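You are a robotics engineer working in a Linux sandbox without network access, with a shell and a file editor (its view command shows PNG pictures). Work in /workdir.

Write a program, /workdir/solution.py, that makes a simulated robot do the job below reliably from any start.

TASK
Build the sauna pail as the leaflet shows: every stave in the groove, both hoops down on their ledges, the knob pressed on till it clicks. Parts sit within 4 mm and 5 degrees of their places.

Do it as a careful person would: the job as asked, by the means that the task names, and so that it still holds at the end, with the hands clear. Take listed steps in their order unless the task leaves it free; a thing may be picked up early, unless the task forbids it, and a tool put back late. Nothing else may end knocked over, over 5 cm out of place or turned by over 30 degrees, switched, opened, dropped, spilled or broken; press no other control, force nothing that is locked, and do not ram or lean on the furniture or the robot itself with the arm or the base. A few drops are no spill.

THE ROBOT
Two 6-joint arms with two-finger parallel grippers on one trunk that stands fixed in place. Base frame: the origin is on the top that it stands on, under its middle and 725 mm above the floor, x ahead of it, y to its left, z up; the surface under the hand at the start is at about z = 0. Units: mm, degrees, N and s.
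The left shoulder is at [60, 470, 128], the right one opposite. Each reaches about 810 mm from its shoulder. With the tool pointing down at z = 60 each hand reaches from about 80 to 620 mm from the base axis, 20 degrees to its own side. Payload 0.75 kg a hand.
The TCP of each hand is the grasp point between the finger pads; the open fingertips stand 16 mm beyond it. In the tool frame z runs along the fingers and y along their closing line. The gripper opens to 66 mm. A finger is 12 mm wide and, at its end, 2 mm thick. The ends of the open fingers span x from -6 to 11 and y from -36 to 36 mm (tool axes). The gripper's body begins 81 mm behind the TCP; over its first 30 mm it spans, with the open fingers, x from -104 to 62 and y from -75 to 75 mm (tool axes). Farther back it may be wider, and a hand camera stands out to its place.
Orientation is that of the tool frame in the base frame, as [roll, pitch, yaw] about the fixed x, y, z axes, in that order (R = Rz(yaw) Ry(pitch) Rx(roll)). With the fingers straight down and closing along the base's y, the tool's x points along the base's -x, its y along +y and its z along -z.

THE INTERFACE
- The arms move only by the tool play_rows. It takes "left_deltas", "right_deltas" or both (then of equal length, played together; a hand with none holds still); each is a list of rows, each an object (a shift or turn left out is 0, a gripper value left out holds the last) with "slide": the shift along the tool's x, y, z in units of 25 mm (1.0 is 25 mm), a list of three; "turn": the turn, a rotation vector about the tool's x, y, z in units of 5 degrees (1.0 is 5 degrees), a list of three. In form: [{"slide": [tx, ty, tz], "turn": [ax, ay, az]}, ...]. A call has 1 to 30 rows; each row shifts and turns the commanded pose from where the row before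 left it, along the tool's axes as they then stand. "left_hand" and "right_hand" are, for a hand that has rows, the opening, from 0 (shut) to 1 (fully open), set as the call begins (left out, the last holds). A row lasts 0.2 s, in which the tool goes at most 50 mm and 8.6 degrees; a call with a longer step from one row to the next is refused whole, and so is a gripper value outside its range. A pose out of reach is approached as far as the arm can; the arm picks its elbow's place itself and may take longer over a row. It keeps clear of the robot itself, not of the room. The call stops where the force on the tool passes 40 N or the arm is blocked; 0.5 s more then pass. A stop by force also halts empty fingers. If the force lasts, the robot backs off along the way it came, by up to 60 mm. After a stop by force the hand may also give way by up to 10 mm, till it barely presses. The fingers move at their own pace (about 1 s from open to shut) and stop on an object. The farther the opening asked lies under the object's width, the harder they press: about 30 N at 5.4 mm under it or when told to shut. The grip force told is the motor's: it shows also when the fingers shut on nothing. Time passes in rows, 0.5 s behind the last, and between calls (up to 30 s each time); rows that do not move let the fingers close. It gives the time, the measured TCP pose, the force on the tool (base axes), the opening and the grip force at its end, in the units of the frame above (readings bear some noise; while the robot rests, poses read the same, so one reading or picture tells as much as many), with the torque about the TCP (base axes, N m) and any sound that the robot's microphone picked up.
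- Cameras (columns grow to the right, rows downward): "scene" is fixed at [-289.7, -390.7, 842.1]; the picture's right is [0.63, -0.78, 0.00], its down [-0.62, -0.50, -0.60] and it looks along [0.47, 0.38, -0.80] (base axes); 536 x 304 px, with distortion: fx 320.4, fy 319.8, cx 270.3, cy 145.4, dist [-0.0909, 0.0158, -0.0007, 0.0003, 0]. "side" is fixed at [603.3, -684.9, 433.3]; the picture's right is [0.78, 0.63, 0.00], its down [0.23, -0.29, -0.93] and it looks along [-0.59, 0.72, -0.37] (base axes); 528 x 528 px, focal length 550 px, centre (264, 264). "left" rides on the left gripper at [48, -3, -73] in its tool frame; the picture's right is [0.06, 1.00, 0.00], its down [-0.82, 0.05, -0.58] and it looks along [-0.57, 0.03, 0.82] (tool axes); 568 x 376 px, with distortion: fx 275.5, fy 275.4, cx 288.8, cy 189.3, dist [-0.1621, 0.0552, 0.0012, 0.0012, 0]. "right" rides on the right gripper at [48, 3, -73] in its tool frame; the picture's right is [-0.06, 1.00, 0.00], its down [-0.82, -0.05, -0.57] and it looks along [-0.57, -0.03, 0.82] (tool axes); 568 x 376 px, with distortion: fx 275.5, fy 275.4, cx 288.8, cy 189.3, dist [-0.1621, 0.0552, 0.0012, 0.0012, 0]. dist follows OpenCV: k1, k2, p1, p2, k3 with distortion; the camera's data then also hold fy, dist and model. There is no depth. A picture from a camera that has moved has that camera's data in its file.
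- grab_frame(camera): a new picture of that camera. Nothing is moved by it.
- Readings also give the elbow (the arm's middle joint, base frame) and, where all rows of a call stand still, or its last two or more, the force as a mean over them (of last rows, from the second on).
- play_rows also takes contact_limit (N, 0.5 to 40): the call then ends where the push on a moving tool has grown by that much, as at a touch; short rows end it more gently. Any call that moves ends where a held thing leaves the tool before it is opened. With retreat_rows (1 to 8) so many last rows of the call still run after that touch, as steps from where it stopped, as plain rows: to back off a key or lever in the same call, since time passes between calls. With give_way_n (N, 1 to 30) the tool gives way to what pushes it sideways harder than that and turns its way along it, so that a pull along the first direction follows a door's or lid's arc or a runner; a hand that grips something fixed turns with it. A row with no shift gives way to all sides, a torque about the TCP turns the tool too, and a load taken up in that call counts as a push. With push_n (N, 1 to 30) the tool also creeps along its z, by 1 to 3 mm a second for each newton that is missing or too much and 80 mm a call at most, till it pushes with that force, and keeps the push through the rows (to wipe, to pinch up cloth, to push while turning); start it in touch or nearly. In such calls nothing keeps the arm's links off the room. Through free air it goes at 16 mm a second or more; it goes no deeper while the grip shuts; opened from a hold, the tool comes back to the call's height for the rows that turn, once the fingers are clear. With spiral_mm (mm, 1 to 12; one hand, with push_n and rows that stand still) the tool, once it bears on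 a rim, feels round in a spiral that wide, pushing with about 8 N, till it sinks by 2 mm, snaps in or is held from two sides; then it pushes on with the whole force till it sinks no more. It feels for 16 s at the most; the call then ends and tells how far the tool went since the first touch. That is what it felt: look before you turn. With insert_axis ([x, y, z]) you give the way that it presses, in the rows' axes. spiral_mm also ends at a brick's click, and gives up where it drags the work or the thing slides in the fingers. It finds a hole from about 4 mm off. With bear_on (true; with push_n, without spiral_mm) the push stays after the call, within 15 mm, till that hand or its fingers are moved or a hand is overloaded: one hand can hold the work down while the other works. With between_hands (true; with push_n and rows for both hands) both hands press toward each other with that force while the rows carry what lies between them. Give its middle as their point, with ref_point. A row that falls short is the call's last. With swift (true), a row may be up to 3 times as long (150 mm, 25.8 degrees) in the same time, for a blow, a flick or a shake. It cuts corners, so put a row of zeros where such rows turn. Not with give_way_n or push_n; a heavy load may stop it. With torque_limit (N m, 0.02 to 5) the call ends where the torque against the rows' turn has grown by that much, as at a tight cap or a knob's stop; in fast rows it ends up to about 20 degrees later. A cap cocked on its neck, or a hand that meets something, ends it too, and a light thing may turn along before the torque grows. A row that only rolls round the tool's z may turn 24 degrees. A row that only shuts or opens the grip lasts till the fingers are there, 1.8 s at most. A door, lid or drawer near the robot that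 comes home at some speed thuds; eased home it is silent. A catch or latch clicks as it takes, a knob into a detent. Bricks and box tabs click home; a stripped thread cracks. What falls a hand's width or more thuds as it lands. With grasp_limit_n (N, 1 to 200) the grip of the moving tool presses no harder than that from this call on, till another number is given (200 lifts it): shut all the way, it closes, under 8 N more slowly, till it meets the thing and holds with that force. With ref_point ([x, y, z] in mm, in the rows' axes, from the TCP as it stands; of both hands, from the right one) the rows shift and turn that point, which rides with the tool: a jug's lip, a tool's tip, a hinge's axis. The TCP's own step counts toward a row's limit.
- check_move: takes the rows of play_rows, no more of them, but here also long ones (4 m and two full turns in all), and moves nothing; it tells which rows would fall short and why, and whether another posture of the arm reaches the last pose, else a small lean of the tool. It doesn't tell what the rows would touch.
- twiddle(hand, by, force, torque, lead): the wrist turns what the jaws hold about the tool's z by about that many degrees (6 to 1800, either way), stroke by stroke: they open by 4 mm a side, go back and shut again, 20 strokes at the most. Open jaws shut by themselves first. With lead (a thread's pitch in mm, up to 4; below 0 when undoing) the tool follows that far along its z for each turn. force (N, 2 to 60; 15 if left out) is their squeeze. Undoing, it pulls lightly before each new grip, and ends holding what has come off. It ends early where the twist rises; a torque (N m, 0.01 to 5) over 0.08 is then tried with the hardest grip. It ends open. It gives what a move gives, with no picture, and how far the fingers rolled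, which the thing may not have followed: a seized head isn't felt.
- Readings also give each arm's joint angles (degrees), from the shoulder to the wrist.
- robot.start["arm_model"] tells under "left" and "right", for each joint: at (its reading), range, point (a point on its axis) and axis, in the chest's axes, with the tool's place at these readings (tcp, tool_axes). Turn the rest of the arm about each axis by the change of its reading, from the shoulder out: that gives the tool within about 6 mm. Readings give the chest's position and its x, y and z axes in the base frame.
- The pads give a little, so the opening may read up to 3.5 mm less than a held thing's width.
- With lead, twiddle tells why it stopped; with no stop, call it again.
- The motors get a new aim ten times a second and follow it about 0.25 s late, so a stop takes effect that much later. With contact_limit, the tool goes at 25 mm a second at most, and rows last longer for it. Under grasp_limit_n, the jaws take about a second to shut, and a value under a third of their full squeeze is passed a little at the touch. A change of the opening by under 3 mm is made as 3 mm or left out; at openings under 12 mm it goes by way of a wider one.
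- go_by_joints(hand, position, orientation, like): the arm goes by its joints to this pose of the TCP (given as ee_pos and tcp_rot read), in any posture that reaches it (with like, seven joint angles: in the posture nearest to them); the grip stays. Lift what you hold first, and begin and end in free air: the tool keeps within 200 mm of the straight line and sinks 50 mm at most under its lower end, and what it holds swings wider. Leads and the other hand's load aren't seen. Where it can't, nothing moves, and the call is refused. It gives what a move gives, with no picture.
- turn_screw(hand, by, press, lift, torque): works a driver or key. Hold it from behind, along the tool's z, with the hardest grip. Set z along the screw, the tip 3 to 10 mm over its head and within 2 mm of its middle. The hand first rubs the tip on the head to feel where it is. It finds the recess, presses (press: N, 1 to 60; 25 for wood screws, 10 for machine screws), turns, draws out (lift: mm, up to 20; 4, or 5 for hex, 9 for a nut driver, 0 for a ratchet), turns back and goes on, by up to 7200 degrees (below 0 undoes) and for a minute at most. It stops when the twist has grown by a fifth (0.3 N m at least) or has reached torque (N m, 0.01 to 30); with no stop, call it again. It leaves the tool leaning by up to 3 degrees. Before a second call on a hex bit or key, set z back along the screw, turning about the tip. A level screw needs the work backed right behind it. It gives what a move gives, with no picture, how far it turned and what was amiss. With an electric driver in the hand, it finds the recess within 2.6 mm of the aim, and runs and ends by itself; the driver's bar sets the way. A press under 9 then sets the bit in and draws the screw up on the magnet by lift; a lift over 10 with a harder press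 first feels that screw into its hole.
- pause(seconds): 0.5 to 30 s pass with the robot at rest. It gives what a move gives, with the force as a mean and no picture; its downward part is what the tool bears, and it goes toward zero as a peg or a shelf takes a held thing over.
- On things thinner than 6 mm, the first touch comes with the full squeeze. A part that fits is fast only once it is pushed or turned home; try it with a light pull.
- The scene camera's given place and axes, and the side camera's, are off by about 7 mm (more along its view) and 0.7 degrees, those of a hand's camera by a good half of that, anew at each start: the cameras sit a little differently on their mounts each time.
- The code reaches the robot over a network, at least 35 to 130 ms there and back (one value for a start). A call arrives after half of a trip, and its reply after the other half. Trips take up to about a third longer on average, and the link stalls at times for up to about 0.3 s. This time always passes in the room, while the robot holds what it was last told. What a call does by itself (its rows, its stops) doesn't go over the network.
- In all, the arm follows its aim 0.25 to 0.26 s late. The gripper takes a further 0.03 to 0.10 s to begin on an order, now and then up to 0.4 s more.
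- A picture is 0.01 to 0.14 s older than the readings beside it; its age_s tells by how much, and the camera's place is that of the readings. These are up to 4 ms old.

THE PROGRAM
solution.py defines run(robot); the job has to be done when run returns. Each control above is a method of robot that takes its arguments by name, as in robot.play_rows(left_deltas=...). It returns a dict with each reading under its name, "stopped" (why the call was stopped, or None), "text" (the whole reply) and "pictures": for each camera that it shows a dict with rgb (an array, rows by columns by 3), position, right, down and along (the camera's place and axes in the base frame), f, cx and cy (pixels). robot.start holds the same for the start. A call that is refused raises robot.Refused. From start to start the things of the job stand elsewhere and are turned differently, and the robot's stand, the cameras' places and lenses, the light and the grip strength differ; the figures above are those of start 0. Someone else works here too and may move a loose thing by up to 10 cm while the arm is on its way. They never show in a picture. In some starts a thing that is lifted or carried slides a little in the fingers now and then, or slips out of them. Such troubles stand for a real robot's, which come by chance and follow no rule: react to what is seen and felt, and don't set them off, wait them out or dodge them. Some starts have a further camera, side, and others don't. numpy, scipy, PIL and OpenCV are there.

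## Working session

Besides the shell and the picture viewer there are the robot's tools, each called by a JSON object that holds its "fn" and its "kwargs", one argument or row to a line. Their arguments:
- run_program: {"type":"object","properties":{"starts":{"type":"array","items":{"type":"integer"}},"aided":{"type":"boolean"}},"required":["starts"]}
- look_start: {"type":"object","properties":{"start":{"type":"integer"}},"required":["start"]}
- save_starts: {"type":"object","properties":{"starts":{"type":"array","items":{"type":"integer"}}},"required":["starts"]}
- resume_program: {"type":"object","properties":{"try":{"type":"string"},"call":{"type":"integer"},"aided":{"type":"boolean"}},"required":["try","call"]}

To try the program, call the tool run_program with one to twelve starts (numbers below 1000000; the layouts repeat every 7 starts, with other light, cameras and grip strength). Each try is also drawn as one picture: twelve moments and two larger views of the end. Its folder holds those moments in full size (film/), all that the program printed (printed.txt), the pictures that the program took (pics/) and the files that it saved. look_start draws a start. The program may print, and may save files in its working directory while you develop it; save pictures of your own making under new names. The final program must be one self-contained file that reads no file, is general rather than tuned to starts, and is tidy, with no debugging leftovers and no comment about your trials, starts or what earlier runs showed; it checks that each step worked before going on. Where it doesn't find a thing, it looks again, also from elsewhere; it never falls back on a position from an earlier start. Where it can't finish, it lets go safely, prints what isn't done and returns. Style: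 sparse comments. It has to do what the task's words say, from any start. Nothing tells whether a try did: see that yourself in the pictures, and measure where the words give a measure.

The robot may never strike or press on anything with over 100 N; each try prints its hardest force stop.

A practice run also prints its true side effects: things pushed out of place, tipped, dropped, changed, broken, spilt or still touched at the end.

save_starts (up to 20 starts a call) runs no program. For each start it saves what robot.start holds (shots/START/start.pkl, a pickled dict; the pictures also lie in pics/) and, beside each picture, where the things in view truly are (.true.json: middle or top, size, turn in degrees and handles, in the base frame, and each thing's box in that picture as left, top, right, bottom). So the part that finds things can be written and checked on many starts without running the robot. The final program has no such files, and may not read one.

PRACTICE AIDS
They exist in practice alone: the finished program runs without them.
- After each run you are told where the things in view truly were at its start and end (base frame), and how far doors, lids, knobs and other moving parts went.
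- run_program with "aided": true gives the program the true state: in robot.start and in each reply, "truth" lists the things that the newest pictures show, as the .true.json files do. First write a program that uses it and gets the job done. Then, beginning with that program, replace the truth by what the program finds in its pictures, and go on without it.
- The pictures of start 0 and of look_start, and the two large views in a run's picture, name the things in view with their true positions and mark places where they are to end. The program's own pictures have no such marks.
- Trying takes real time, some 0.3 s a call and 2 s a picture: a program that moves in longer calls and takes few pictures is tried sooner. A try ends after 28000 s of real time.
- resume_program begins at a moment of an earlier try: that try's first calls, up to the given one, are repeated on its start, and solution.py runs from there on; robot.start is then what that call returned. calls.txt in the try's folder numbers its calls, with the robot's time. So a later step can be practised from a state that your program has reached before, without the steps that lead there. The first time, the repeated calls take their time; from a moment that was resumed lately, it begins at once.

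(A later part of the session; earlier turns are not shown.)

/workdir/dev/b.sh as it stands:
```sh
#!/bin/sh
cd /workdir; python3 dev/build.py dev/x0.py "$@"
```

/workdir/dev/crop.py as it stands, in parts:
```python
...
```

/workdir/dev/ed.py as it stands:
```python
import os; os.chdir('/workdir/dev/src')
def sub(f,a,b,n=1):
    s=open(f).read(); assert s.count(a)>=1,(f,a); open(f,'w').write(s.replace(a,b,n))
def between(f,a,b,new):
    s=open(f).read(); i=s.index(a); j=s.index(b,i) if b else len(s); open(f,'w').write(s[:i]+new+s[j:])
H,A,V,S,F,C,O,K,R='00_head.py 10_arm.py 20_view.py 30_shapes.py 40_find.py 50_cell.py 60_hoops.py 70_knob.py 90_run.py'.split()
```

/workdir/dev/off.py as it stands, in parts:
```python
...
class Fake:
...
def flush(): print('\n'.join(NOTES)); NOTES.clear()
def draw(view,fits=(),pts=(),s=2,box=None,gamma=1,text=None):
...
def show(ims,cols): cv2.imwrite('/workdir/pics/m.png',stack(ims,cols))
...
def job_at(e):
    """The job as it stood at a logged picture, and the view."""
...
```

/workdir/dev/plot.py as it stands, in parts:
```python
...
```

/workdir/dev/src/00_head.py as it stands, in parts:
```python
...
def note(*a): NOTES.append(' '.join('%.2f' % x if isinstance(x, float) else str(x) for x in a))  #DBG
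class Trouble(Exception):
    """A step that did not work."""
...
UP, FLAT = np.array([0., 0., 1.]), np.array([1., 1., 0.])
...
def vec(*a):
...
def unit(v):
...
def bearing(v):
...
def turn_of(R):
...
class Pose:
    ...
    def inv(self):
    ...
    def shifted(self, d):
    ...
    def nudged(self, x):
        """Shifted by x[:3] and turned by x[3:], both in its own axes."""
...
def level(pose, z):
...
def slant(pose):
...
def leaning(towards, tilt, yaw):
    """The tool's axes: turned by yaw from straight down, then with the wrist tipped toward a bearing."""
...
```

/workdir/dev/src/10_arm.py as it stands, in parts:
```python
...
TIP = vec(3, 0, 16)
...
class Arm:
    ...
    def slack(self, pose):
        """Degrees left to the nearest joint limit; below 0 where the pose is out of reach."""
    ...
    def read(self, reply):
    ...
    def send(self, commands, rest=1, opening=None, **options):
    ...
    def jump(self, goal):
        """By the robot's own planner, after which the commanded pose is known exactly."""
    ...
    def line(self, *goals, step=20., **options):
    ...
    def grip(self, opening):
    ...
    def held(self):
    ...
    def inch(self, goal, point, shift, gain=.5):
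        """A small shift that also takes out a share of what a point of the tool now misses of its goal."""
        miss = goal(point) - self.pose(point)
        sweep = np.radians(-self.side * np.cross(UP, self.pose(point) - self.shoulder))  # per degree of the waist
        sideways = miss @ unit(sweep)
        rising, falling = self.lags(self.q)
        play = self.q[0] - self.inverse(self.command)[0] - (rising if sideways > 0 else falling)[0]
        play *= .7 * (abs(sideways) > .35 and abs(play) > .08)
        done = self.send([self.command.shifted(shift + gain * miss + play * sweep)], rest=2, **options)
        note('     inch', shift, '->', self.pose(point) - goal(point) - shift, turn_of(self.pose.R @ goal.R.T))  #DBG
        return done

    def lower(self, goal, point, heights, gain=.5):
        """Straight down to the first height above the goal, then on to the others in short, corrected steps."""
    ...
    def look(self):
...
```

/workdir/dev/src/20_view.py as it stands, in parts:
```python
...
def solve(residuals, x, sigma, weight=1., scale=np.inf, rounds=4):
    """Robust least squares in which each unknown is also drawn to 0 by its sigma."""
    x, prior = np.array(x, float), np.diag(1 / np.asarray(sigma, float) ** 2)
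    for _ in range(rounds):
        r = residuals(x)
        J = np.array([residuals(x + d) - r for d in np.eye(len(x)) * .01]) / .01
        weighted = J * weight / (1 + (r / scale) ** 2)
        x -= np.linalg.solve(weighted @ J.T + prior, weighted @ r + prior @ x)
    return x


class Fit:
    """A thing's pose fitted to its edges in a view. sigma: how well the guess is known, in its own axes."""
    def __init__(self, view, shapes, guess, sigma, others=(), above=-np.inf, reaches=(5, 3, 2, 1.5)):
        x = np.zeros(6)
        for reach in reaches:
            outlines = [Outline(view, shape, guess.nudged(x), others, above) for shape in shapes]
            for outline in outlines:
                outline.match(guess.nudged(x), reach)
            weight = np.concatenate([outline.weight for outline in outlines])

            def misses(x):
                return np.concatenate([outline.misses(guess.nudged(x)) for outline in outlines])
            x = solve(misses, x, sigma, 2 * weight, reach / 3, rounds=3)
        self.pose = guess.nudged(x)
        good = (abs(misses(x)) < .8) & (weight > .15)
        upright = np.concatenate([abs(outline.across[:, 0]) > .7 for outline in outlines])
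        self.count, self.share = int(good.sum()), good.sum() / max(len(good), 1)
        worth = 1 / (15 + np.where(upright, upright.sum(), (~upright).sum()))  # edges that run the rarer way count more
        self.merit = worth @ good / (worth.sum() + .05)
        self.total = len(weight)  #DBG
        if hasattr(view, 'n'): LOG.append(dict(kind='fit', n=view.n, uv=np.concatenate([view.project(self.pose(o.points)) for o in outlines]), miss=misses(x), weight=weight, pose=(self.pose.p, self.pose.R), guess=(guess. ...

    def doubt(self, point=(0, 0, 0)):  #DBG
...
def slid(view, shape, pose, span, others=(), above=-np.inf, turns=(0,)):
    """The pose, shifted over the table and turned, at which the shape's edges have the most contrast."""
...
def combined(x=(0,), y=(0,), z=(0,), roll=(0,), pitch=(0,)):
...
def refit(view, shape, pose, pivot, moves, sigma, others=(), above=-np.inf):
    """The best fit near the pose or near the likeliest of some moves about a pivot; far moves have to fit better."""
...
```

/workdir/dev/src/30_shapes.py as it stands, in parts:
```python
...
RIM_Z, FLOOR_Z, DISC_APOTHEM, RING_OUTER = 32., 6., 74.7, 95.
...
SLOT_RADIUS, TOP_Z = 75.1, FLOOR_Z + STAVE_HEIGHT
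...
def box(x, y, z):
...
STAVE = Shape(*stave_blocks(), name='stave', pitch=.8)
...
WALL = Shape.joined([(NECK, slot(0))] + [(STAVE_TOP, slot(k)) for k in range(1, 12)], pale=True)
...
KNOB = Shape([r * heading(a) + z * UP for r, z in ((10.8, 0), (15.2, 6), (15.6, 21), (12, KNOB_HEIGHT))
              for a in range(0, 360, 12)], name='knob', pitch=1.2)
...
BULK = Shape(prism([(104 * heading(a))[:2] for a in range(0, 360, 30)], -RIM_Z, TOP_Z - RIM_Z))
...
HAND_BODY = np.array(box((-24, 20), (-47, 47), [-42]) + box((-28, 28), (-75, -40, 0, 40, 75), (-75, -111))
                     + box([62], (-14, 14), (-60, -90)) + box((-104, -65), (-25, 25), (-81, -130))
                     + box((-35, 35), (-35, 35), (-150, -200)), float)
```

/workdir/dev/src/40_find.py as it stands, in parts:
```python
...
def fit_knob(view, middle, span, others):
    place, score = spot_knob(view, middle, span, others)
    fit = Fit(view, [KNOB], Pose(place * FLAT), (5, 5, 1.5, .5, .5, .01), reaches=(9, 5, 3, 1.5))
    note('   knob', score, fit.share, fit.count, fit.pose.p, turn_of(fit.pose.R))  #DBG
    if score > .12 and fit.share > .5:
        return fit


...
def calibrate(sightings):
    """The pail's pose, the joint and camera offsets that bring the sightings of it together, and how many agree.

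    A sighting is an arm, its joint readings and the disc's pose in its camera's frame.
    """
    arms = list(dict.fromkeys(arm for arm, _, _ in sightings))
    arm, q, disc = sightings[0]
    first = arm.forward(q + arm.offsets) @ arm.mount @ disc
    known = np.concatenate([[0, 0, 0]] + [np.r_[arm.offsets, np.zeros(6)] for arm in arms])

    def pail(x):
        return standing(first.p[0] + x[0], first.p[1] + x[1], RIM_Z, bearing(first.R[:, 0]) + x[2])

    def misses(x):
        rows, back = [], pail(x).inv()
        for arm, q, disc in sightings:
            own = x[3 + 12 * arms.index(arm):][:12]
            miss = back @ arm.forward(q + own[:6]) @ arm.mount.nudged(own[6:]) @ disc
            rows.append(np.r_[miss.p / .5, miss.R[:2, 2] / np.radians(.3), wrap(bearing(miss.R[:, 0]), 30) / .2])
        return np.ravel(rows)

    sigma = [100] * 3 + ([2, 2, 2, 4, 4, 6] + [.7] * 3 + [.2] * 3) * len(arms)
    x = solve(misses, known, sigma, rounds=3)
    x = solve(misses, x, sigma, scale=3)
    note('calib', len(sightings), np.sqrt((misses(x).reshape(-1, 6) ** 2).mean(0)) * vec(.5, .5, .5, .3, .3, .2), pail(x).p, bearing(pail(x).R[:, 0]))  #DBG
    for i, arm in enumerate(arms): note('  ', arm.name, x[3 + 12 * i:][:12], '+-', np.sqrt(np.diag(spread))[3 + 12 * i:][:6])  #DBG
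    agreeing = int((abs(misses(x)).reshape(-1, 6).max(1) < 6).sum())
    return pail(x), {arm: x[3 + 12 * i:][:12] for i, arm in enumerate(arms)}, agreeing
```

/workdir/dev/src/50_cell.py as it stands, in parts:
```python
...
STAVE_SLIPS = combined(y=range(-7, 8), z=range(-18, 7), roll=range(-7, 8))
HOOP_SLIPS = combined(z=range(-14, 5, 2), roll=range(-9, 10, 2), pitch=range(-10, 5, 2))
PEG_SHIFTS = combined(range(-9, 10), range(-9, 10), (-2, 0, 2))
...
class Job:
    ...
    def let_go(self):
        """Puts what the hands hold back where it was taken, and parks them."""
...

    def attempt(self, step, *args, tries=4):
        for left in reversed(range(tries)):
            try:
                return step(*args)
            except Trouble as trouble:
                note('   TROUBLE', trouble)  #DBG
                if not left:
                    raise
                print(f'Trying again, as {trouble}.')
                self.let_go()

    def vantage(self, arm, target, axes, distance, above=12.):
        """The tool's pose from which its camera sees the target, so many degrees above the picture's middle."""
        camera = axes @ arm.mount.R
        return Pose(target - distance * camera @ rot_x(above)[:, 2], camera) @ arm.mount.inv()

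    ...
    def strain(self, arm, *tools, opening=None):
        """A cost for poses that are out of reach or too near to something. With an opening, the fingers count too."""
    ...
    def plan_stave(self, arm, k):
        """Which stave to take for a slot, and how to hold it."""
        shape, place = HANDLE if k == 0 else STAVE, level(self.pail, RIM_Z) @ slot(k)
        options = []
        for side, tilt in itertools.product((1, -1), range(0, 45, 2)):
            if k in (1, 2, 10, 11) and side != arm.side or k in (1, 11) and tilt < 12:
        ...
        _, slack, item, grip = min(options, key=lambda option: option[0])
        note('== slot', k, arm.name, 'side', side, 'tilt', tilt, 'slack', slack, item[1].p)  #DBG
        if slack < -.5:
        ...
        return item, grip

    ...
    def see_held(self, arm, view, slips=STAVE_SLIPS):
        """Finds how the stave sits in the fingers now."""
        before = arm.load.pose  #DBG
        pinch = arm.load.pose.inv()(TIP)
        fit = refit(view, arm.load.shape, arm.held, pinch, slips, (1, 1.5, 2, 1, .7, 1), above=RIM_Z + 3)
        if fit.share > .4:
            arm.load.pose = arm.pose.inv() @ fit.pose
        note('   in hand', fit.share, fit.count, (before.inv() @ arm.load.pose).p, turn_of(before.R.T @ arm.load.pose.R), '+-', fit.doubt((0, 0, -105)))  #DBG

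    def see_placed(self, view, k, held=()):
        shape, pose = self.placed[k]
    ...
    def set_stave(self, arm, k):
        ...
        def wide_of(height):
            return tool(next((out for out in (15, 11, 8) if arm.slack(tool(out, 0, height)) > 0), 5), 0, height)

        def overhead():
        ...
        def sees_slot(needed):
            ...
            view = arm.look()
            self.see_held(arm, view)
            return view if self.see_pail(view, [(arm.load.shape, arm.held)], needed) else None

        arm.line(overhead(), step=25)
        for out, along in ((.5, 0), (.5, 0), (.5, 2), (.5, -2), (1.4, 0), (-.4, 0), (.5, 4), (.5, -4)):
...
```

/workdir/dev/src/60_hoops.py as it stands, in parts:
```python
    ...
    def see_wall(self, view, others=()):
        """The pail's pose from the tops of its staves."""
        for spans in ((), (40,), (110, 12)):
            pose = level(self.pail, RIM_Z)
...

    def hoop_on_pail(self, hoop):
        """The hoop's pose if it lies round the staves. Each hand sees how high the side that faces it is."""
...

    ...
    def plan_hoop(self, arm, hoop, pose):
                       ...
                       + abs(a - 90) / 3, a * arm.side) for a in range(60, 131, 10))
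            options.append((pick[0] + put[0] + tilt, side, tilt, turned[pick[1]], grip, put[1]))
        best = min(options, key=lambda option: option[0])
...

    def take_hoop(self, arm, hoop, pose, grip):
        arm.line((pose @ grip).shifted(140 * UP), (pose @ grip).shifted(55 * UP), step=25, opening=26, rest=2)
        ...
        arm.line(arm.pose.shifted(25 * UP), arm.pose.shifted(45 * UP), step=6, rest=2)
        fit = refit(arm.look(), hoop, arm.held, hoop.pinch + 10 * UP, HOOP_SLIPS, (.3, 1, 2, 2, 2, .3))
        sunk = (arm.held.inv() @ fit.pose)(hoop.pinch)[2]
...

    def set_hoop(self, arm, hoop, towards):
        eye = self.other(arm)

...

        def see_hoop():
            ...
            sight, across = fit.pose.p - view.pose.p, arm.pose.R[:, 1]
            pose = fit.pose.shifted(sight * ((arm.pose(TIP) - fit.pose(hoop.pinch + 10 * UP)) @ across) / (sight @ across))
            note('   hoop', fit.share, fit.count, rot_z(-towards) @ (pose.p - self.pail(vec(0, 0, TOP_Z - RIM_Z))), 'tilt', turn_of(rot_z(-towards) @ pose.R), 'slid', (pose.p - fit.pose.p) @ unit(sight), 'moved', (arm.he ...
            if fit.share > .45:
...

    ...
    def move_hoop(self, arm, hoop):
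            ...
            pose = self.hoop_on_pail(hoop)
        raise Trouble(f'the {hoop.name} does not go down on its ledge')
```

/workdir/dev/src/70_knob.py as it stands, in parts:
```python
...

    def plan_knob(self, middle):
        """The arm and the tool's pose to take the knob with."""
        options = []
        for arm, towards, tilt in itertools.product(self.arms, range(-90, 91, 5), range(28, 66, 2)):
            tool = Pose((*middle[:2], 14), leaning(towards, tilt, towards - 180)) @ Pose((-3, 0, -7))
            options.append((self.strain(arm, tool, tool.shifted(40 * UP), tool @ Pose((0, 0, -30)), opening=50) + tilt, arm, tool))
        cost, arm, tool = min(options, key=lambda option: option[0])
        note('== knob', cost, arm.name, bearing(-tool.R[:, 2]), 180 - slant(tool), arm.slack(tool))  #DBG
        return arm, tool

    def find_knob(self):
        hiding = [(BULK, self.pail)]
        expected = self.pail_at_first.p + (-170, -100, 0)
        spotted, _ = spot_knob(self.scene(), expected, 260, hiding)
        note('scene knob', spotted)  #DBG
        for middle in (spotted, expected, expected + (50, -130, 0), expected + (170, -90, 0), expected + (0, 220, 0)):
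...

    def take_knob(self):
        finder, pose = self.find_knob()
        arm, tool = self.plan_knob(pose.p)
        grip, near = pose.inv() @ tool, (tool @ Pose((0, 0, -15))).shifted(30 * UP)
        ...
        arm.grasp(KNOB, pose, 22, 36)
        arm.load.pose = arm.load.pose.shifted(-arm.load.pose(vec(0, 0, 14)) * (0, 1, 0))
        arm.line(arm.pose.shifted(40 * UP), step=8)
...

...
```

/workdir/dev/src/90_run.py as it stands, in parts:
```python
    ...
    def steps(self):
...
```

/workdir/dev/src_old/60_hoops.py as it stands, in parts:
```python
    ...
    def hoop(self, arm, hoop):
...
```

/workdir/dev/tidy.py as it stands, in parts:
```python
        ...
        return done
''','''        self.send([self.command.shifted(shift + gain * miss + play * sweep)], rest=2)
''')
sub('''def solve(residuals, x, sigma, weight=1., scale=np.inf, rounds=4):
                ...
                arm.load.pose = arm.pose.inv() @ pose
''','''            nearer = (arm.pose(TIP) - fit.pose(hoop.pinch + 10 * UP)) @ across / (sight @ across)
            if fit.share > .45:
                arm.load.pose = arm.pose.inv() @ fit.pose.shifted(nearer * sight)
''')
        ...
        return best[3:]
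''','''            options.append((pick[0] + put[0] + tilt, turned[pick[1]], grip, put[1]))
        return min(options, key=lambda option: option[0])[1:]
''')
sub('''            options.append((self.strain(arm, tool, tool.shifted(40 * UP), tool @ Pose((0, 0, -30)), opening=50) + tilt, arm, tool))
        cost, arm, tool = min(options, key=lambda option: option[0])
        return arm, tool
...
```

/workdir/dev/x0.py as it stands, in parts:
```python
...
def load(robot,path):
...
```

```bash
cd /workdir/dev; python3 - <<'E'
from ed import *
sub(A,"        done = self.send([self.command.shifted(shift + gain * miss + play * sweep)], rest=2, **options)\n","        self.send([self.command.shifted(shift + gain * miss + play * sweep)], rest=2)\n")
sub(A,"R.T))  #DBG\n        return done\n\n    def lower","R.T))  #DBG\n\n    def lower")
sub(V,"weighted @ r + prior @ x)\n    return x\n","weighted @ r + prior @ x)\n    solve.spread = np.linalg.inv(weighted @ J.T + prior)  #DBG\n    return x\n")
sub(V,"        self.pose = guess.nudged(x)\n","        self.pose = guess.nudged(x)\n        self.outlines, self.spread = outlines, solve.spread  #DBG\n")
sub(F,"np.diag(spread)","np.diag(solve.spread)")
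sub(C,"'side', side, 'tilt', tilt, 'slack'","'side', -int(np.sign(grip.R[1, 2] or 1)), 'tilt', round(180 - slant(grip)), 'slack'")
sub(O,"""            pose = fit.pose.shifted(sight * ((arm.pose(TIP) - fit.pose(hoop.pinch + 10 * UP)) @ across) / (sight @ across))
""","""            nearer = (arm.pose(TIP) - fit.pose(hoop.pinch + 10 * UP)) @ across / (sight @ across)
            pose = fit.pose.shifted(nearer * sight)
""")
between(O,"            options.append((pick[0] + put[0] + tilt, side,","    def take_hoop","""            options.append((pick[0] + put[0] + tilt, turned[pick[1]], grip, put[1]))
        best = min(options, key=lambda option: option[0]); note('== hoop', best[0], 180 - slant(best[2]), bearing(best[1].R[:, 0]), best[3])  #DBG
        return min(options, key=lambda option: option[0])[1:]

""")
sub(O,"on its ledge')\n\n","on its ledge')\n")

# own-camera look at the lifted hoop: only its tilt can be seen
between(O,"        fit = refit(arm.look(), hoop, arm.held, hoop.pinch + 10 * UP, HOOP_SLIPS, (.3, 1, 2, 2, 2, .3))","    def set_hoop","""        tilts = HOOP_SLIPS[HOOP_SLIPS[:, 2] == 0]
        fit = refit(arm.look(), hoop, arm.held, hoop.pinch + 10 * UP, tilts, (.3, 1, .7, 2, 2, .3))
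        note('   lifted', fit.share, fit.count, (arm.held.inv() @ fit.pose)(hoop.pinch)[2], turn_of(arm.held.R.T @ fit.pose.R))  #DBG
        if fit.share > .6:
            arm.load.pose = arm.pose.inv() @ fit.pose

""")
between(O,"        for spans in ((), (40,), (110, 12)):","    def hoop_on_pail","""        for spans, needed in (((), .6), ((40,), .6), ((110, 12), .55), ((), .42)):
            pose = level(self.pail, RIM_Z)
            for span in spans:
                pose = slid(view, WALL, pose, span, others, turns=(-6, -3, 0, 3, 6))
            fit = Fit(view, [WALL], pose, (4, 4, 2, .4, .4, 1.5), others, reaches=(6, 4, 2.5, 1.5))
            note('   wall', fit.share, fit.count, fit.pose(vec(0, 0, TOP_Z - RIM_Z)), turn_of(fit.pose.R), '+-', fit.doubt((0, 0, 102)))  #DBG
            if fit.share > needed and fit.count > 35:
                return fit.pose
        raise Trouble('the pail was not found')

""")

between(C,"    def attempt(self","    def vantage","""    def attempt(self, step, *args, tries=6):
        for tried in range(1, tries + 1):
            try:
                if tried > 1:
                    self.let_go()
                return step(*args)
            except Trouble as trouble:
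                note('   TROUBLE', trouble)  #DBG
                if tried == tries:
                    raise
                print(f'Trying again, as {trouble}.')

""")

sub(C,"""            return tool(next((out for out in (15, 11, 8) if arm.slack(tool(out, 0, height)) > 0), 5), 0, height)
""","""            \"\"\"Clear of the neighbours: outside them, and away from one that stands alone.\"\"\"
            before, after = ((k + side) % 12 in self.placed for side in (-1, 1))
            tools = [tool(out, 6 * (before - after), height) for out in (15 + 5 * (before and after), 15, 11, 8, 5)]
            return next((pose for pose in tools if arm.slack(pose) > 0), tools[-1])
""")
sub(S,"box([62], (-14, 14), (-60, -90))","box([62], (-14, 14), (-75, -111))")

between(K,"    def plan_knob","    def find_knob","""    def plan_knob(self, middle):
        \"\"\"The arm and the tool's pose to take the knob with, and whether that is more than a fingertip pinch.\"\"\"
        options = []
        for arm, towards, tilt, (height, along) in itertools.product(
                self.arms, range(-90, 91, 5), range(28, 70, 2), ((14, 7), (19, 14), (21, 21))):
            tool = Pose((*middle[:2], height), leaning(towards, tilt, towards - 180)) @ Pose((-3, 0, -along))
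            if arm.slack(tool) > 0 and tool(HAND_BODY)[:, 2].min() > 0:
                cost = self.strain(arm, tool, tool.shifted(40 * UP), tool @ Pose((0, 0, -30)), opening=50)
                options.append((cost + tilt + 5 * along, arm, tool, along < 10))
        if not options:
            raise Trouble('the knob is out of reach')
        cost, arm, tool, firm = min(options, key=lambda option: option[0]); note('== knob', cost, arm.name, bearing(-tool.R[:, 2]), 180 - slant(tool), arm.slack(tool), tool(HAND_BODY)[:, 2].min(), firm)  #DBG
        return min(options, key=lambda option: option[0])[1:]

""")
sub(K,"arm, tool = self.plan_knob(pose.p)","arm, tool, firm = self.plan_knob(pose.p)")
sub(K,"""        arm.load.pose = arm.load.pose.shifted(-arm.load.pose(vec(0, 0, 14))""","""        if not firm:
            arm.line(arm.pose.shifted(-55 * unit(tool.R[:, 2] * FLAT) + UP), step=5, rest=2)
            arm.grip(50)
            arm.line(arm.pose.shifted(40 * UP), step=8)
            raise Trouble('the knob had to be drawn nearer first')
        arm.load.pose = arm.load.pose.shifted(-arm.load.pose(vec(0, 0, 14))""")
E
./b.sh; cat > p3.py <<'E'
from off import *
import time
J=load(Fake(0),'/workdir/runs/043_start111/state_step6.pkl')
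for p in [(30,-118),(0,-117),(-15,-118),(-30,-118),(-45,-118),(-59,-118),(-70,-118),(-50,-60),(-60,-180),(-20,-70),(60,-50),(100,-110),(60,-220),(-65,-100)]:
    t=time.time()
    try: J.plan_knob(vec(*p,0))
    except Trouble as e: note(e)
    print(p,round(time.time()-t,1),end=' '); flush()
L=pickle.load(open('/workdir/runs/043_start104/log.pkl','rb')); ims=[]
for n in (498,517):
    J,arm,v=job_at(L[n])
    W=combined(y=range(-12,13,2),z=range(-18,25,2),roll=range(-45,46,3)); t=time.time()
    fit=refit(v,STAVE,arm.held,arm.load.pose.inv()(TIP),W,(1,4,6,10,.7,1),above=RIM_Z+3)
    d=arm.held.inv()@fit.pose; print(fit.share,fit.count,d(arm.load.pose.inv()(TIP))-arm.load.pose.inv()(TIP),turn_of(d.R),time.time()-t)
    ims.append(draw(v,[],[fit.pose(STAVE.rows[::4,0])],s=2.5,box=(200,0,400,260)))
show(ims,2)
E
python3 p3.py
```

```text
(30, -118) 0.8 == knob 73 right -35.00 38.00 2.29 42.15 True
(0, -117) 0.6 == knob 81 right -20.00 46.00 2.23 28.52 True
(-15, -118) 0.6 == knob 87 right -20.00 52.00 2.25 17.99 True
(-30, -118) 0.6 == knob 103.33 right -15.00 58.00 2.05 7.42 True
(-45, -118) 0.4 == knob 139.83 right -15.00 62.00 1.87 8.69 False
(-59, -118) 0.5 == knob 185.69 right -15.00 64.00 1.17 10.05 False
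(-70, -118) 0.4 == knob 236.52 right -15.00 68.00 0.37 2.26 False
(-50, -60) 0.4 == knob 277.86 right -25.00 68.00 0.77 2.26 False
(-60, -180) 0.4 == knob 137.41 right -15.00 62.00 1.99 8.69 False
(-20, -70) 0.5 == knob 157.18 right -30.00 62.00 1.77 0.40 True
(60, -50) 1.1 == knob 150.16 right -70.00 62.00 1.76 0.40 True
(100, -110) 1.3 == knob 73 right -80.00 38.00 2.42 42.15 True
(60, -220) 1.0 == knob 63 right -60.00 28.00 3.51 49.28 True
(-65, -100) 0.3 == knob 233.13 right -15.00 68.00 0.54 2.26 False
0.8047619047619048 169 [0.32 2.16 2.61] [-34.9   -0.11   0.17] 0.7294778823852539
0.8076923076923077 168 [0.22 1.9  2.36] [-35.75  -0.25   0.48] 0.5170705318450928
```

View /workdir/pics/m.png

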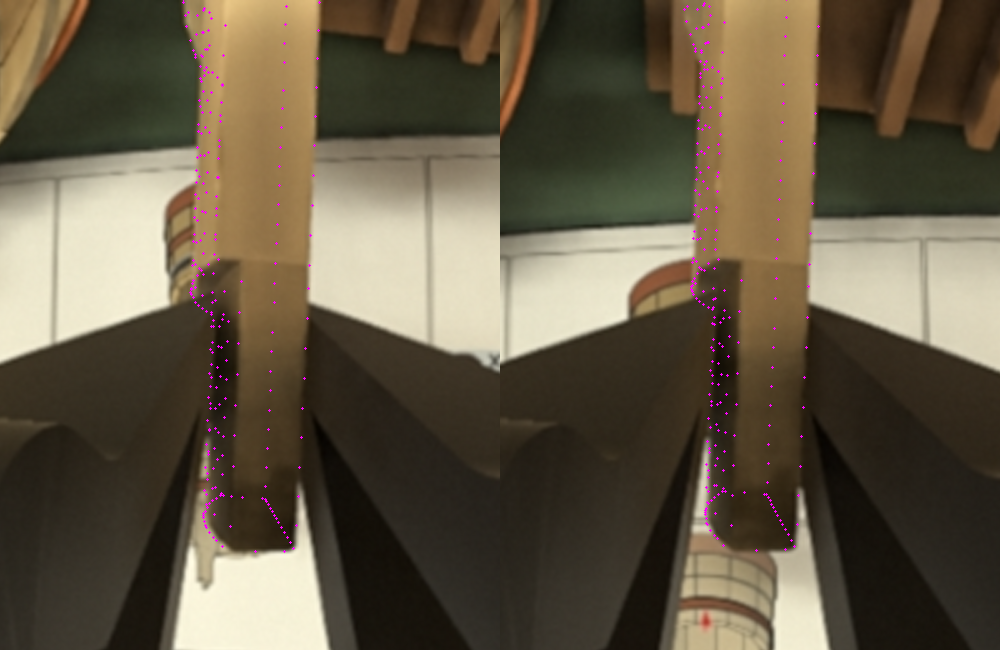

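```bash
cd /workdir/dev; python3 - <<'E'
from ed import *
sub(K,"tool(HAND_BODY)[:, 2].min() > 0:","tool(HAND_BODY)[:, 2].min() > 2:")
sub(C,"HOOP_SLIPS = ","STAVE_TURNS = combined(y=range(-12, 13, 2), z=range(-18, 25, 2), roll=range(-45, 46, 3))\nHOOP_SLIPS = ")
between(C,"        pinch = arm.load.pose.inv()(TIP)\n","        note('   in hand'","""        pinch = arm.load.pose.inv()(TIP)
        for moves, sigma, needed in ((slips, (1, 1.5, 2, 1, .7, 1), .4), (STAVE_TURNS, (1, 4, 6, 10, .7, 1), .6)):
            fit = refit(view, arm.load.shape, arm.held, pinch, moves, sigma, above=RIM_Z + 3)
            if fit.share > needed:
                arm.load.pose = arm.pose.inv() @ fit.pose
                break
""")
sub(C,"""            self.see_held(arm, view)
            return view if""","""            self.see_held(arm, view)
            if slant(arm.held) > 15:
                raise Trouble('the stave has turned in the fingers')
            return view if""")
E
cat > x8.py <<'E'


def run(robot):
    global JOB
    J=JOB=load(robot,'/workdir/runs/043_start111/state_step6.pkl')
    r=robot.pause(seconds=.5)
    for a in J.arms:
        a.read(r); a.command=a.reading; a.jump(a.pose.shifted(10*UP))
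    try:
        for name,step in J.steps()[6:]: step()
    except Trouble as t: print('STOP',t)
    J.let_go()
E
./b.sh dev/x8.py; grep -h "in hand" ../runs/04[01]*/notes.txt | awk '{print $3}' | sort -n | head -20 | tr '\n' ' '
```

```text
0.38 0.47 0.48 0.48 0.48 0.49 0.50 0.50 0.53 0.53 0.54 0.54 0.54 0.55 0.55 0.55 0.55 0.55 0.56 0.56 
```

{"fn": "resume_program", "kwargs": {
  "try": "042_start111",
  "call": 517,
  "aided": true
}}

```text
start 111: the program ran to its end; ended at 1139 s after 95 calls; force stops 0; side effects: none; picture: runs/046_start111/film.png
truly, at the start (base frame, mm): pail bottom middle [162.0, -15.0, 16.0], turned -88.0 degrees; handle stave middle [264.0, 226.0, 111.0], turned -95.0 degrees; stave middle [260.0, 176.0, 76.0], turned -95.0 degrees; stave middle [256.0, 126.0, 76.0], turned -95.0 degrees; stave middle [204.0, 231.0, 76.0], turned -95.0 degrees; stave middle [200.0, 181.0, 76.0], turned -95.0 degrees; stave middle [196.0, 131.0, 76.0], turned -95.0 degrees; stave middle [238.0, -197.0, 76.0], turned -91.0 degrees; stave middle [238.0, -247.0, 76.0], turned -91.0 degrees; stave middle [237.0, -297.0, 76.0], turned -91.0 degrees; stave middle [178.0, -197.0, 76.0], turned -91.0 degrees; stave middle [178.0, -247.0, 76.0], turned -91.0 degrees; stave middle [177.0, -297.0, 76.0], turned -91.0 degrees; copper hoop middle [23.0, 238.0, 9.0], turned -97.0 degrees; black hoop middle [23.0, -262.0, 9.0], turned -93.0 degrees; grip knob middle [30.0, -118.0, 14.0], turned -83.0 degrees
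truly, at the end (base frame, mm): pail bottom middle [225.0, -18.0, 16.0], turned -75.0 degrees; handle stave middle [305.0, 4.0, 105.0], turned 15.0 degrees; stave middle [167.0, 41.0, 70.0], turned 134.0 degrees; stave middle [145.0, 4.0, 70.0], turned 164.0 degrees; stave middle [204.0, 62.0, 70.0], turned 105.0 degrees; stave middle [247.0, 62.0, 70.0], turned 75.0 degrees; stave middle [284.0, 41.0, 70.0], turned 45.0 degrees; stave middle [247.0, -97.0, 70.0], turned -75.0 degrees; stave middle [285.0, -76.0, 70.0], turned -45.0 degrees; stave middle [305.0, -38.0, 70.0], turned -15.0 degrees; stave middle [144.0, -38.0, 70.0], turned -166.0 degrees; stave middle [165.0, -75.0, 70.0], turned -136.0 degrees; stave middle [202.0, -97.0, 70.0], turned -105.0 degrees; copper hoop middle [225.0, -19.0, 73.0], turned -47.0 degrees; black hoop middle [225.0, -18.0, 113.0], turned 178.0 degrees; grip knob middle [-84.0, -117.0, 14.0], turned -51.0 degrees
Trying again, as the right hand missed the knob.
Trying again, as the knob is out of reach.
Trying again, as the knob was not found.
Trying again, as the knob was not found.
Trying again, as the knob slipped out of the right hand.
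STOP the knob is out of reach
```

```bash
cd /workdir/dev; cut -c1-190 ../runs/046_start111/notes.txt | head -70
```

```text
   pic 8 right call 502
   wall 0.50 130 [225.86 -28.57 136.14] [ 0.32  1.4  15.73] +- [0.21 0.65 0.41]
   wall 0.74 186 [221.79 -17.75 132.77] [-0.71  0.07 15.31] +- [0.29 0.55 0.33]
   scene 12
scene knob [ -64.76 -135.99   14.  ]
   pic 16 right call 505
   knob 0.31249553 0.44 28 [ -56.88 -128.38    2.52] [-0.15 -0.21  0.  ]
   pic 21 right call 507
   knob 0.182662 0.78 42 [ -63.44 -122.37   -1.04] [0.07 0.18 0.  ]
== knob 198.14 right -15.00 64.00 0.54 10.05 False
   pic 26 right call 509
   near 0.87 78 [ 0.37 -1.22  0.26] +- [0.38 0.13 0.11]
     inch [-0. -0. -7.] -> [ 1.15 -0.53  0.24] [ 0.49 -0.09  0.34]
     inch [-0. -0. -7.] -> [ 0.19 -0.74 -1.42] [0.27 0.08 0.35]
     inch [-0. -0. -6.] -> [-0.21 -1.53 -0.93] [0.06 0.17 0.45]
   width 0.00
   TROUBLE the right hand missed the knob
   pic 51 right call 521
   wall 0.77 202 [220.98 -17.51 133.06] [-0.74 -0.12 14.69] +- [0.2  0.44 0.27]
   scene 54
scene knob [ -72.76 -133.99   14.  ]
   pic 58 right call 524
   knob 0.19434799 0.78 46 [ -73.51 -121.76   -0.52] [ 0.13  0.06 -0.  ]
   TROUBLE the knob is out of reach
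   pic 69 right call 529
   wall 0.80 211 [220.89 -17.6  132.95] [-0.72 -0.13 14.42] +- [0.2  0.43 0.26]
   scene 72
scene knob [ -72.76 -133.99   14.  ]
   pic 76 right call 532
   knob 0.23512281 0.42 26 [ -65.71 -128.14    1.9 ] [0. 0. 0.]
   pic 81 right call 534
   knob 0.17951886 0.16 8 [ -88.95 -113.19   -0.46] [0.04 0.02 0.  ]
   pic 86 right call 536
   knob 0.011636257 0.00 0 [  -6.76 -183.99    0.  ] [0. 0. 0.]
   pic 91 right call 538
   knob 0.07477657 0.11 10 [ 173.91 -305.7    -0.78] [-0.16 -0.05 -0.  ]
   pic 104 left call 544
   knob 0.015733106 0.43 18 [-88.09  36.71   0.32] [ 0.05 -0.   -0.  ]
   TROUBLE the knob was not found
   pic 115 right call 549
   wall 0.77 200 [221.46 -17.29 132.68] [-0.66 -0.07 14.86] +- [0.24 0.48 0.29]
   scene 118
scene knob [ -72.76 -133.99   14.  ]
   pic 122 right call 552
   knob 0.231024 0.05 3 [ -58.72 -134.63    0.01] [ 0.   -0.02  0.  ]
   pic 127 right call 554
   knob 0.18401249 0.20 10 [ -89.68 -112.79   -0.01] [ 0.02 -0.02 -0.  ]
   pic 132 right call 556
   knob 0.01373069 0.00 0 [  -6.76 -181.99    0.  ] [0. 0. 0.]
   pic 137 right call 558
   knob 0.08940863 0.15 13 [ 174.11 -305.06   -1.57] [-0.1   0.01 -0.  ]
   pic 150 left call 564
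   knob 0.018690899 0.38 16 [-88.62  32.93   0.41] [ 0.06 -0.03  0.  ]
   TROUBLE the knob was not found
   pic 161 right call 569
   wall 0.76 198 [221.03 -17.49 132.94] [-0.71 -0.07 14.83] +- [0.23 0.48 0.3 ]
   scene 164
scene knob [ -72.76 -133.99   14.  ]
   pic 168 right call 572
   knob 0.1873834 0.78 47 [ -72.38 -122.74   -0.19] [ 0.08  0.04 -0.  ]
== knob 241.24 right -10.00 68.00 0.14 2.26 False
   pic 173 right call 574
   near 0.83 75 [-1.07  0.05  0.32] +- [0.39 0.11 0.09]
     inch [-0. -0. -7.] -> [0.19 0.32 0.71] [ 0.7  -0.45  0.33]
     inch [-0. -0. -7.] -> [-1.16 -0.18 -0.33] [ 0.57 -0.32  0.33]
     inch [-0. -0. -6.] -> [-1.59 -1.6   0.86] [ 0.47 -0.24  0.61]
   width 26.60
   !! right ['stopped in row 4 (right hand): the held thing left the tool; the commanded pose is now the measured one']
   TROUBLE the knob slipped out of the right hand
   pic 198 right call 586
```

```bash
cd /workdir/dev; python3 sh.py 046_start111 16 21 26 76 122 173 -c 3 -s 2 -b 170 40 420 230
```

```text
(no output)
```

View /workdir/pics/m.png

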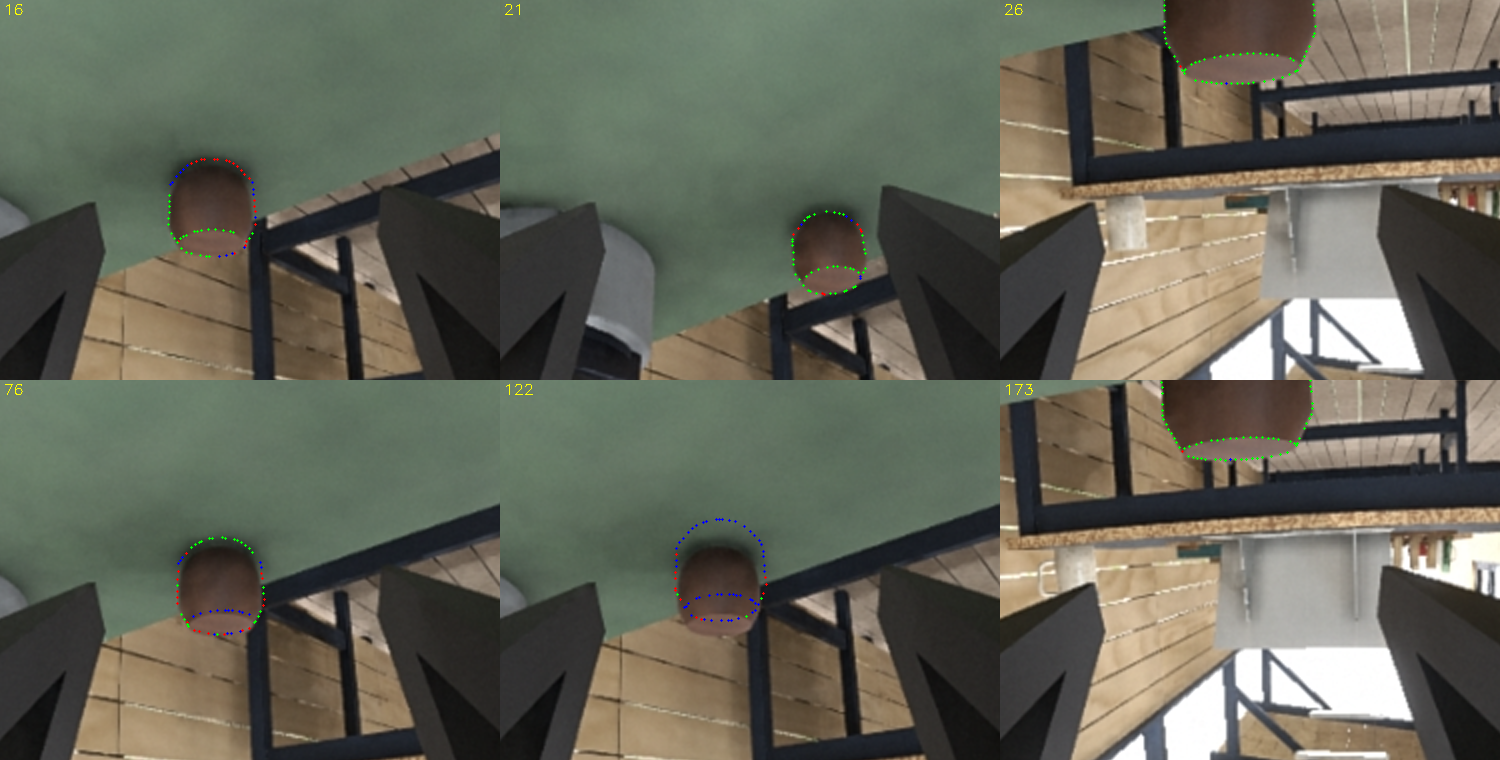

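```bash
cd /workdir/dev; grep -n "def fit_knob" -A8 src/40_find.py; python3 - <<'E'
from ed import *
sub(K,"range(28, 70, 2), ((14, 7), (19, 14), (21, 21))","range(28, 72), ((14, 7), (19, 12), (22, 15))")
sub(K,"cost + tilt + 5 * along","cost + tilt + 8 * along")
sub(K,"range(-90, 91, 5), range(28, 72)","range(-90, 91, 5), range(28, 72)")
sub(F,"""    fit = Fit(view, [KNOB], Pose(place * FLAT), (5, 5, 1.5, .5, .5, .01), reaches=(9, 5, 3, 1.5))
""","""    away = unit((place - view.pose.p) * FLAT)
    fit = max((Fit(view, [KNOB], Pose(place * FLAT + far * away), (5, 5, 1.5, .5, .5, .01), reaches=(9, 5, 3, 1.5))
               for far in (0, 8, 16, 24, -8)), key=lambda fit: fit.share)
""")
E
./b.sh dev/x8.py; cat > p3.py <<'E'
from off import *
import time
J=load(Fake(0),'/workdir/runs/043_start111/state_step6.pkl')
for p in [(30,-118),(0,-117),(-15,-118),(-30,-118),(-45,-118),(-55,-118),(-63.4,-122.4),(-70,-118),(-50,-60),(-60,-180),(-20,-70),(60,-50),(100,-110),(60,-220)]:
    t=time.time()
    try: J.plan_knob(vec(*p,0))
    except Trouble as e: note(e)
    print(p,round(time.time()-t,1),end=' '); flush()
L=pickle.load(open('/workdir/runs/046_start111/log.pkl','rb')); ims=[]
for n in (16,21,58,76,81,86,91,104,122,127,150):
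    J,arm,v=job_at(L[n]); fit_knob(v,vec(-65,-135,0) if n not in (86,91,104,150) else vec(0,-200,0) if n==86 else vec(160,-200,0) if n==91 else vec(-8,105,0),110,[(BULK,J.pail)]); print(n,end=' '); flush()
E
python3 p3.py
```

```text
119:def fit_knob(view, middle, span, others):
120-    place, score = spot_knob(view, middle, span, others)
121-    fit = Fit(view, [KNOB], Pose(place * FLAT), (5, 5, 1.5, .5, .5, .01), reaches=(9, 5, 3, 1.5))
122-    note('   knob', score, fit.share, fit.count, fit.pose.p, turn_of(fit.pose.R))  #DBG
123-    if score > .12 and fit.share > .5:
124-        return fit
125-
126-
127-def rack_layout(with_handle):
(30, -118) 2.0 == knob 94 right -35.00 38.00 2.29 42.15 True
(0, -117) 1.5 == knob 102 right -20.00 46.00 2.23 28.52 True
(-15, -118) 1.5 == knob 107.57 right -15.00 51.00 1.97 19.75 True
(-30, -118) 0.9 == knob 122.53 right -15.00 57.00 1.69 9.18 True
(-45, -118) 0.8 == knob 174.37 right -15.00 61.00 1.22 9.58 False
(-55, -118) 0.9 == knob 211.57 right -15.00 63.00 0.57 10.29 False
(-63.4, -122.4) 0.8 == knob 244.02 right -10.00 66.00 0.16 4.71 False
(-70, -118) 0.8 the knob is out of reach
(-50, -60) 1.1 == knob 322.91 right -20.00 67.00 0.11 2.86 False
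(-60, -180) 1.3 == knob 175.29 right -15.00 62.00 1.59 7.75 False
(-20, -70) 1.5 == knob 179.16 right -25.00 61.00 2.11 2.15 True
(60, -50) 3.7 == knob 175.57 right -70.00 61.00 1.54 2.15 True
(100, -110) 4.0 == knob 93 right -80.00 37.00 2.14 42.90 True
(60, -220) 2.9 == knob 84 right -60.00 28.00 3.51 49.28 True
16    knob 0.31637836 0.67 41 [ -62.62 -123.02   -0.54] [0.1  0.05 0.  ]
21    knob 0.1825639 0.77 41 [ -63.9  -122.16   -1.28] [0.1  0.19 0.  ]
58    knob 0.19402207 0.78 46 [ -73.55 -121.71   -0.53] [ 0.12  0.07 -0.  ]
76    knob 0.23735198 0.82 49 [ -73.32 -121.99   -0.48] [ 0.14  0.13 -0.  ]
81    knob 0.1802528 0.33 16 [ -93.94 -110.47   -1.08] [-0.01 -0.02 -0.  ]
86    knob 0.2268269 0.90 36 [ -71.46 -121.66   -0.68] [0.07 0.02 0.  ]
91    knob 0.065746814 0.17 14 [ 184.11 -301.      1.7 ] [0.   0.01 0.  ]
104    knob 0.017109038 0.43 18 [-87.24  37.37   0.14] [ 0.05  0.01 -0.  ]
122    knob 0.23141818 0.95 56 [ -73.44 -122.09   -0.64] [ 0.07  0.07 -0.  ]
127    knob 0.18432197 0.37 17 [-105.85 -101.83    1.04] [0.03 0.11 0.  ]
150    knob 0.019164484 0.38 16 [-88.72  32.83   0.11] [ 0.05 -0.04 -0.  ]
```

{"fn": "resume_program", "kwargs": {
  "try": "042_start111",
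  "call": 517,
  "aided": true
}}

```text
start 111: the program ran to its end; ended at 1025 s after 67 calls; force stops 0; side effects: none; picture: runs/047_start111/film.png
truly, at the start (base frame, mm): pail bottom middle [162.0, -15.0, 16.0], turned -88.0 degrees; handle stave middle [264.0, 226.0, 111.0], turned -95.0 degrees; stave middle [260.0, 176.0, 76.0], turned -95.0 degrees; stave middle [256.0, 126.0, 76.0], turned -95.0 degrees; stave middle [204.0, 231.0, 76.0], turned -95.0 degrees; stave middle [200.0, 181.0, 76.0], turned -95.0 degrees; stave middle [196.0, 131.0, 76.0], turned -95.0 degrees; stave middle [238.0, -197.0, 76.0], turned -91.0 degrees; stave middle [238.0, -247.0, 76.0], turned -91.0 degrees; stave middle [237.0, -297.0, 76.0], turned -91.0 degrees; stave middle [178.0, -197.0, 76.0], turned -91.0 degrees; stave middle [178.0, -247.0, 76.0], turned -91.0 degrees; stave middle [177.0, -297.0, 76.0], turned -91.0 degrees; copper hoop middle [23.0, 238.0, 9.0], turned -97.0 degrees; black hoop middle [23.0, -262.0, 9.0], turned -93.0 degrees; grip knob middle [30.0, -118.0, 14.0], turned -83.0 degrees
truly, at the end (base frame, mm): pail bottom middle [225.0, -18.0, 16.0], turned -75.0 degrees; handle stave middle [305.0, 4.0, 105.0], turned 16.0 degrees; stave middle [167.0, 41.0, 70.0], turned 134.0 degrees; stave middle [145.0, 4.0, 70.0], turned 164.0 degrees; stave middle [204.0, 62.0, 70.0], turned 105.0 degrees; stave middle [247.0, 62.0, 70.0], turned 75.0 degrees; stave middle [284.0, 41.0, 70.0], turned 46.0 degrees; stave middle [247.0, -97.0, 70.0], turned -75.0 degrees; stave middle [285.0, -76.0, 70.0], turned -45.0 degrees; stave middle [305.0, -39.0, 70.0], turned -15.0 degrees; stave middle [145.0, -38.0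, 70.0], turned -166.0 degrees; stave middle [165.0, -76.0, 70.0], turned -136.0 degrees; stave middle [201.0, -98.0, 70.0], turned -105.0 degrees; copper hoop middle [225.0, -19.0, 73.0], turned -47.0 degrees; black hoop middle [225.0, -19.0, 113.0], turned 178.0 degrees; grip knob middle [302.0, 3.0, 205.0], turned 155.0 degrees
Trying again, as the knob had to be drawn nearer first.
```

```bash
cd /workdir/dev; cut -c1-190 ../runs/047_start111/notes.txt | head -40
```

```text
   pic 8 right call 502
   wall 0.50 131 [226.11 -28.75 136.19] [ 0.37  1.51 16.37] +- [0.21 0.66 0.41]
   wall 0.76 192 [221.66 -18.22 133.05] [-0.79  0.02 15.15] +- [0.28 0.58 0.35]
   scene 12
scene knob [ -64.76 -135.99   14.  ]
   pic 16 right call 505
   knob 0.30606723 0.69 42 [ -62.94 -122.81   -0.69] [0.07 0.03 0.  ]
== knob 242.11 right -10.00 66.00 0.25 4.71 False
   pic 25 right call 507
   near 0.78 73 [-0.48 -0.54  0.3 ] +- [0.35 0.1  0.09]
     inch [-0. -0. -7.] -> [0.42 0.18 0.86] [ 0.22 -0.19  0.12]
     inch [-0. -0. -7.] -> [-0.06  0.27  0.35] [ 0.47 -0.11  0.11]
     inch [-0. -0. -6.] -> [-0.41 -0.52 -0.75] [ 0.38 -0.04  0.16]
   width 29.50
   TROUBLE the knob had to be drawn nearer first
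   pic 54 right call 521
   wall 0.75 199 [220.79 -17.61 132.87] [-0.73 -0.12 14.65] +- [0.2  0.45 0.28]
   scene 57
scene knob [ -12.76 -145.99   14.  ]
   pic 61 right call 524
   knob 0.39129978 0.81 52 [  -8.09 -131.25   -1.03] [ 0.12  0.14 -0.  ]
== knob 103 right -15.00 47.00 2.03 26.77 True
   pic 70 right call 526
   near 0.82 93 [-0.71 -0.65 -0.34] +- [0.31 0.12 0.17]
     inch [-0. -0. -7.] -> [ 0.09 -0.09  0.99] [ 0.34 -0.15  0.48]
     inch [-0. -0. -7.] -> [-0.94  0.41  0.74] [ 0.35 -0.1   0.38]
     inch [-0. -0. -6.] -> [-1.32  0.    0.56] [ 0.38 -0.07  0.66]
   width 29.50
   pic 89 right call 535
   knob 0.64 46 [-3.51  0.65  2.8 ] [-0.41  0.3  -0.  ] +- [0.24 0.1  0.08]
   peg 0.66 69 [ 0.81  4.16 -0.78] +- [0.37 0.33 0.35] rel [ 1.94 -3.47 24.27]
   pic 95 right call 537
   knob 0.62 46 [0.07 0.07 0.05] [0.32 0.21 0.  ] +- [0.24 0.1  0.08]
   peg 0.71 92 [ 1.99  4.77 -1.37] +- [0.35 0.29 0.27] rel [-1.34 -1.85 14.83]
     inch [-0. -0. -3.] -> [-0.14  0.1   0.13] [-0.14  0.03  0.09]
     inch [-0. -0. -3.] -> [ 0.54 -0.27  0.15] [-0.1   0.04  0.04]
     inch [-0. -0. -5.] -> [ 0.36 -0.51  1.27] [-0.03  0.07 -0.21]
     inch [-0. -0. -4.] -> [-0.21 -0.43  0.17] [-0.02  0.08 -0.1 ]
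   depth 5.83
     inch [-0.   -0.   -4.17] -> [-0.27  0.3   2.11] [ 0.26 -0.11  0.01]
```

```bash
cd /workdir/dev; python3 - <<'E'
from ed import *
between(O,"        for spans, needed in (((), .6)","    def hoop_on_pail","""        fits = []
        for spans in ((), (40,), (110, 12)):
            pose = level(self.pail, RIM_Z)
            for span in spans:
                pose = slid(view, WALL, pose, span, others, turns=(-6, -3, 0, 3, 6))
            fits.append(Fit(view, [WALL], pose, (4, 4, 2, .4, .4, 1.5), others, reaches=(6, 4, 2.5, 1.5)))
            fit = fits[-1]; note('   wall', fit.share, fit.count, fit.pose(vec(0, 0, TOP_Z - RIM_Z)), turn_of(fit.pose.R), '+-', fit.doubt((0, 0, 102)))  #DBG
            if fits[-1].share > .65:
                break
        fit = max(fits, key=lambda fit: fit.share)
        if fit.share < .45 or fit.count < 35:
            raise Trouble('the pail was not found')
        return fit.pose

""")
E
./b.sh; python3 -c "import ast;ast.parse(open('/workdir/solution.py').read())"
```

```text
(no output)
```

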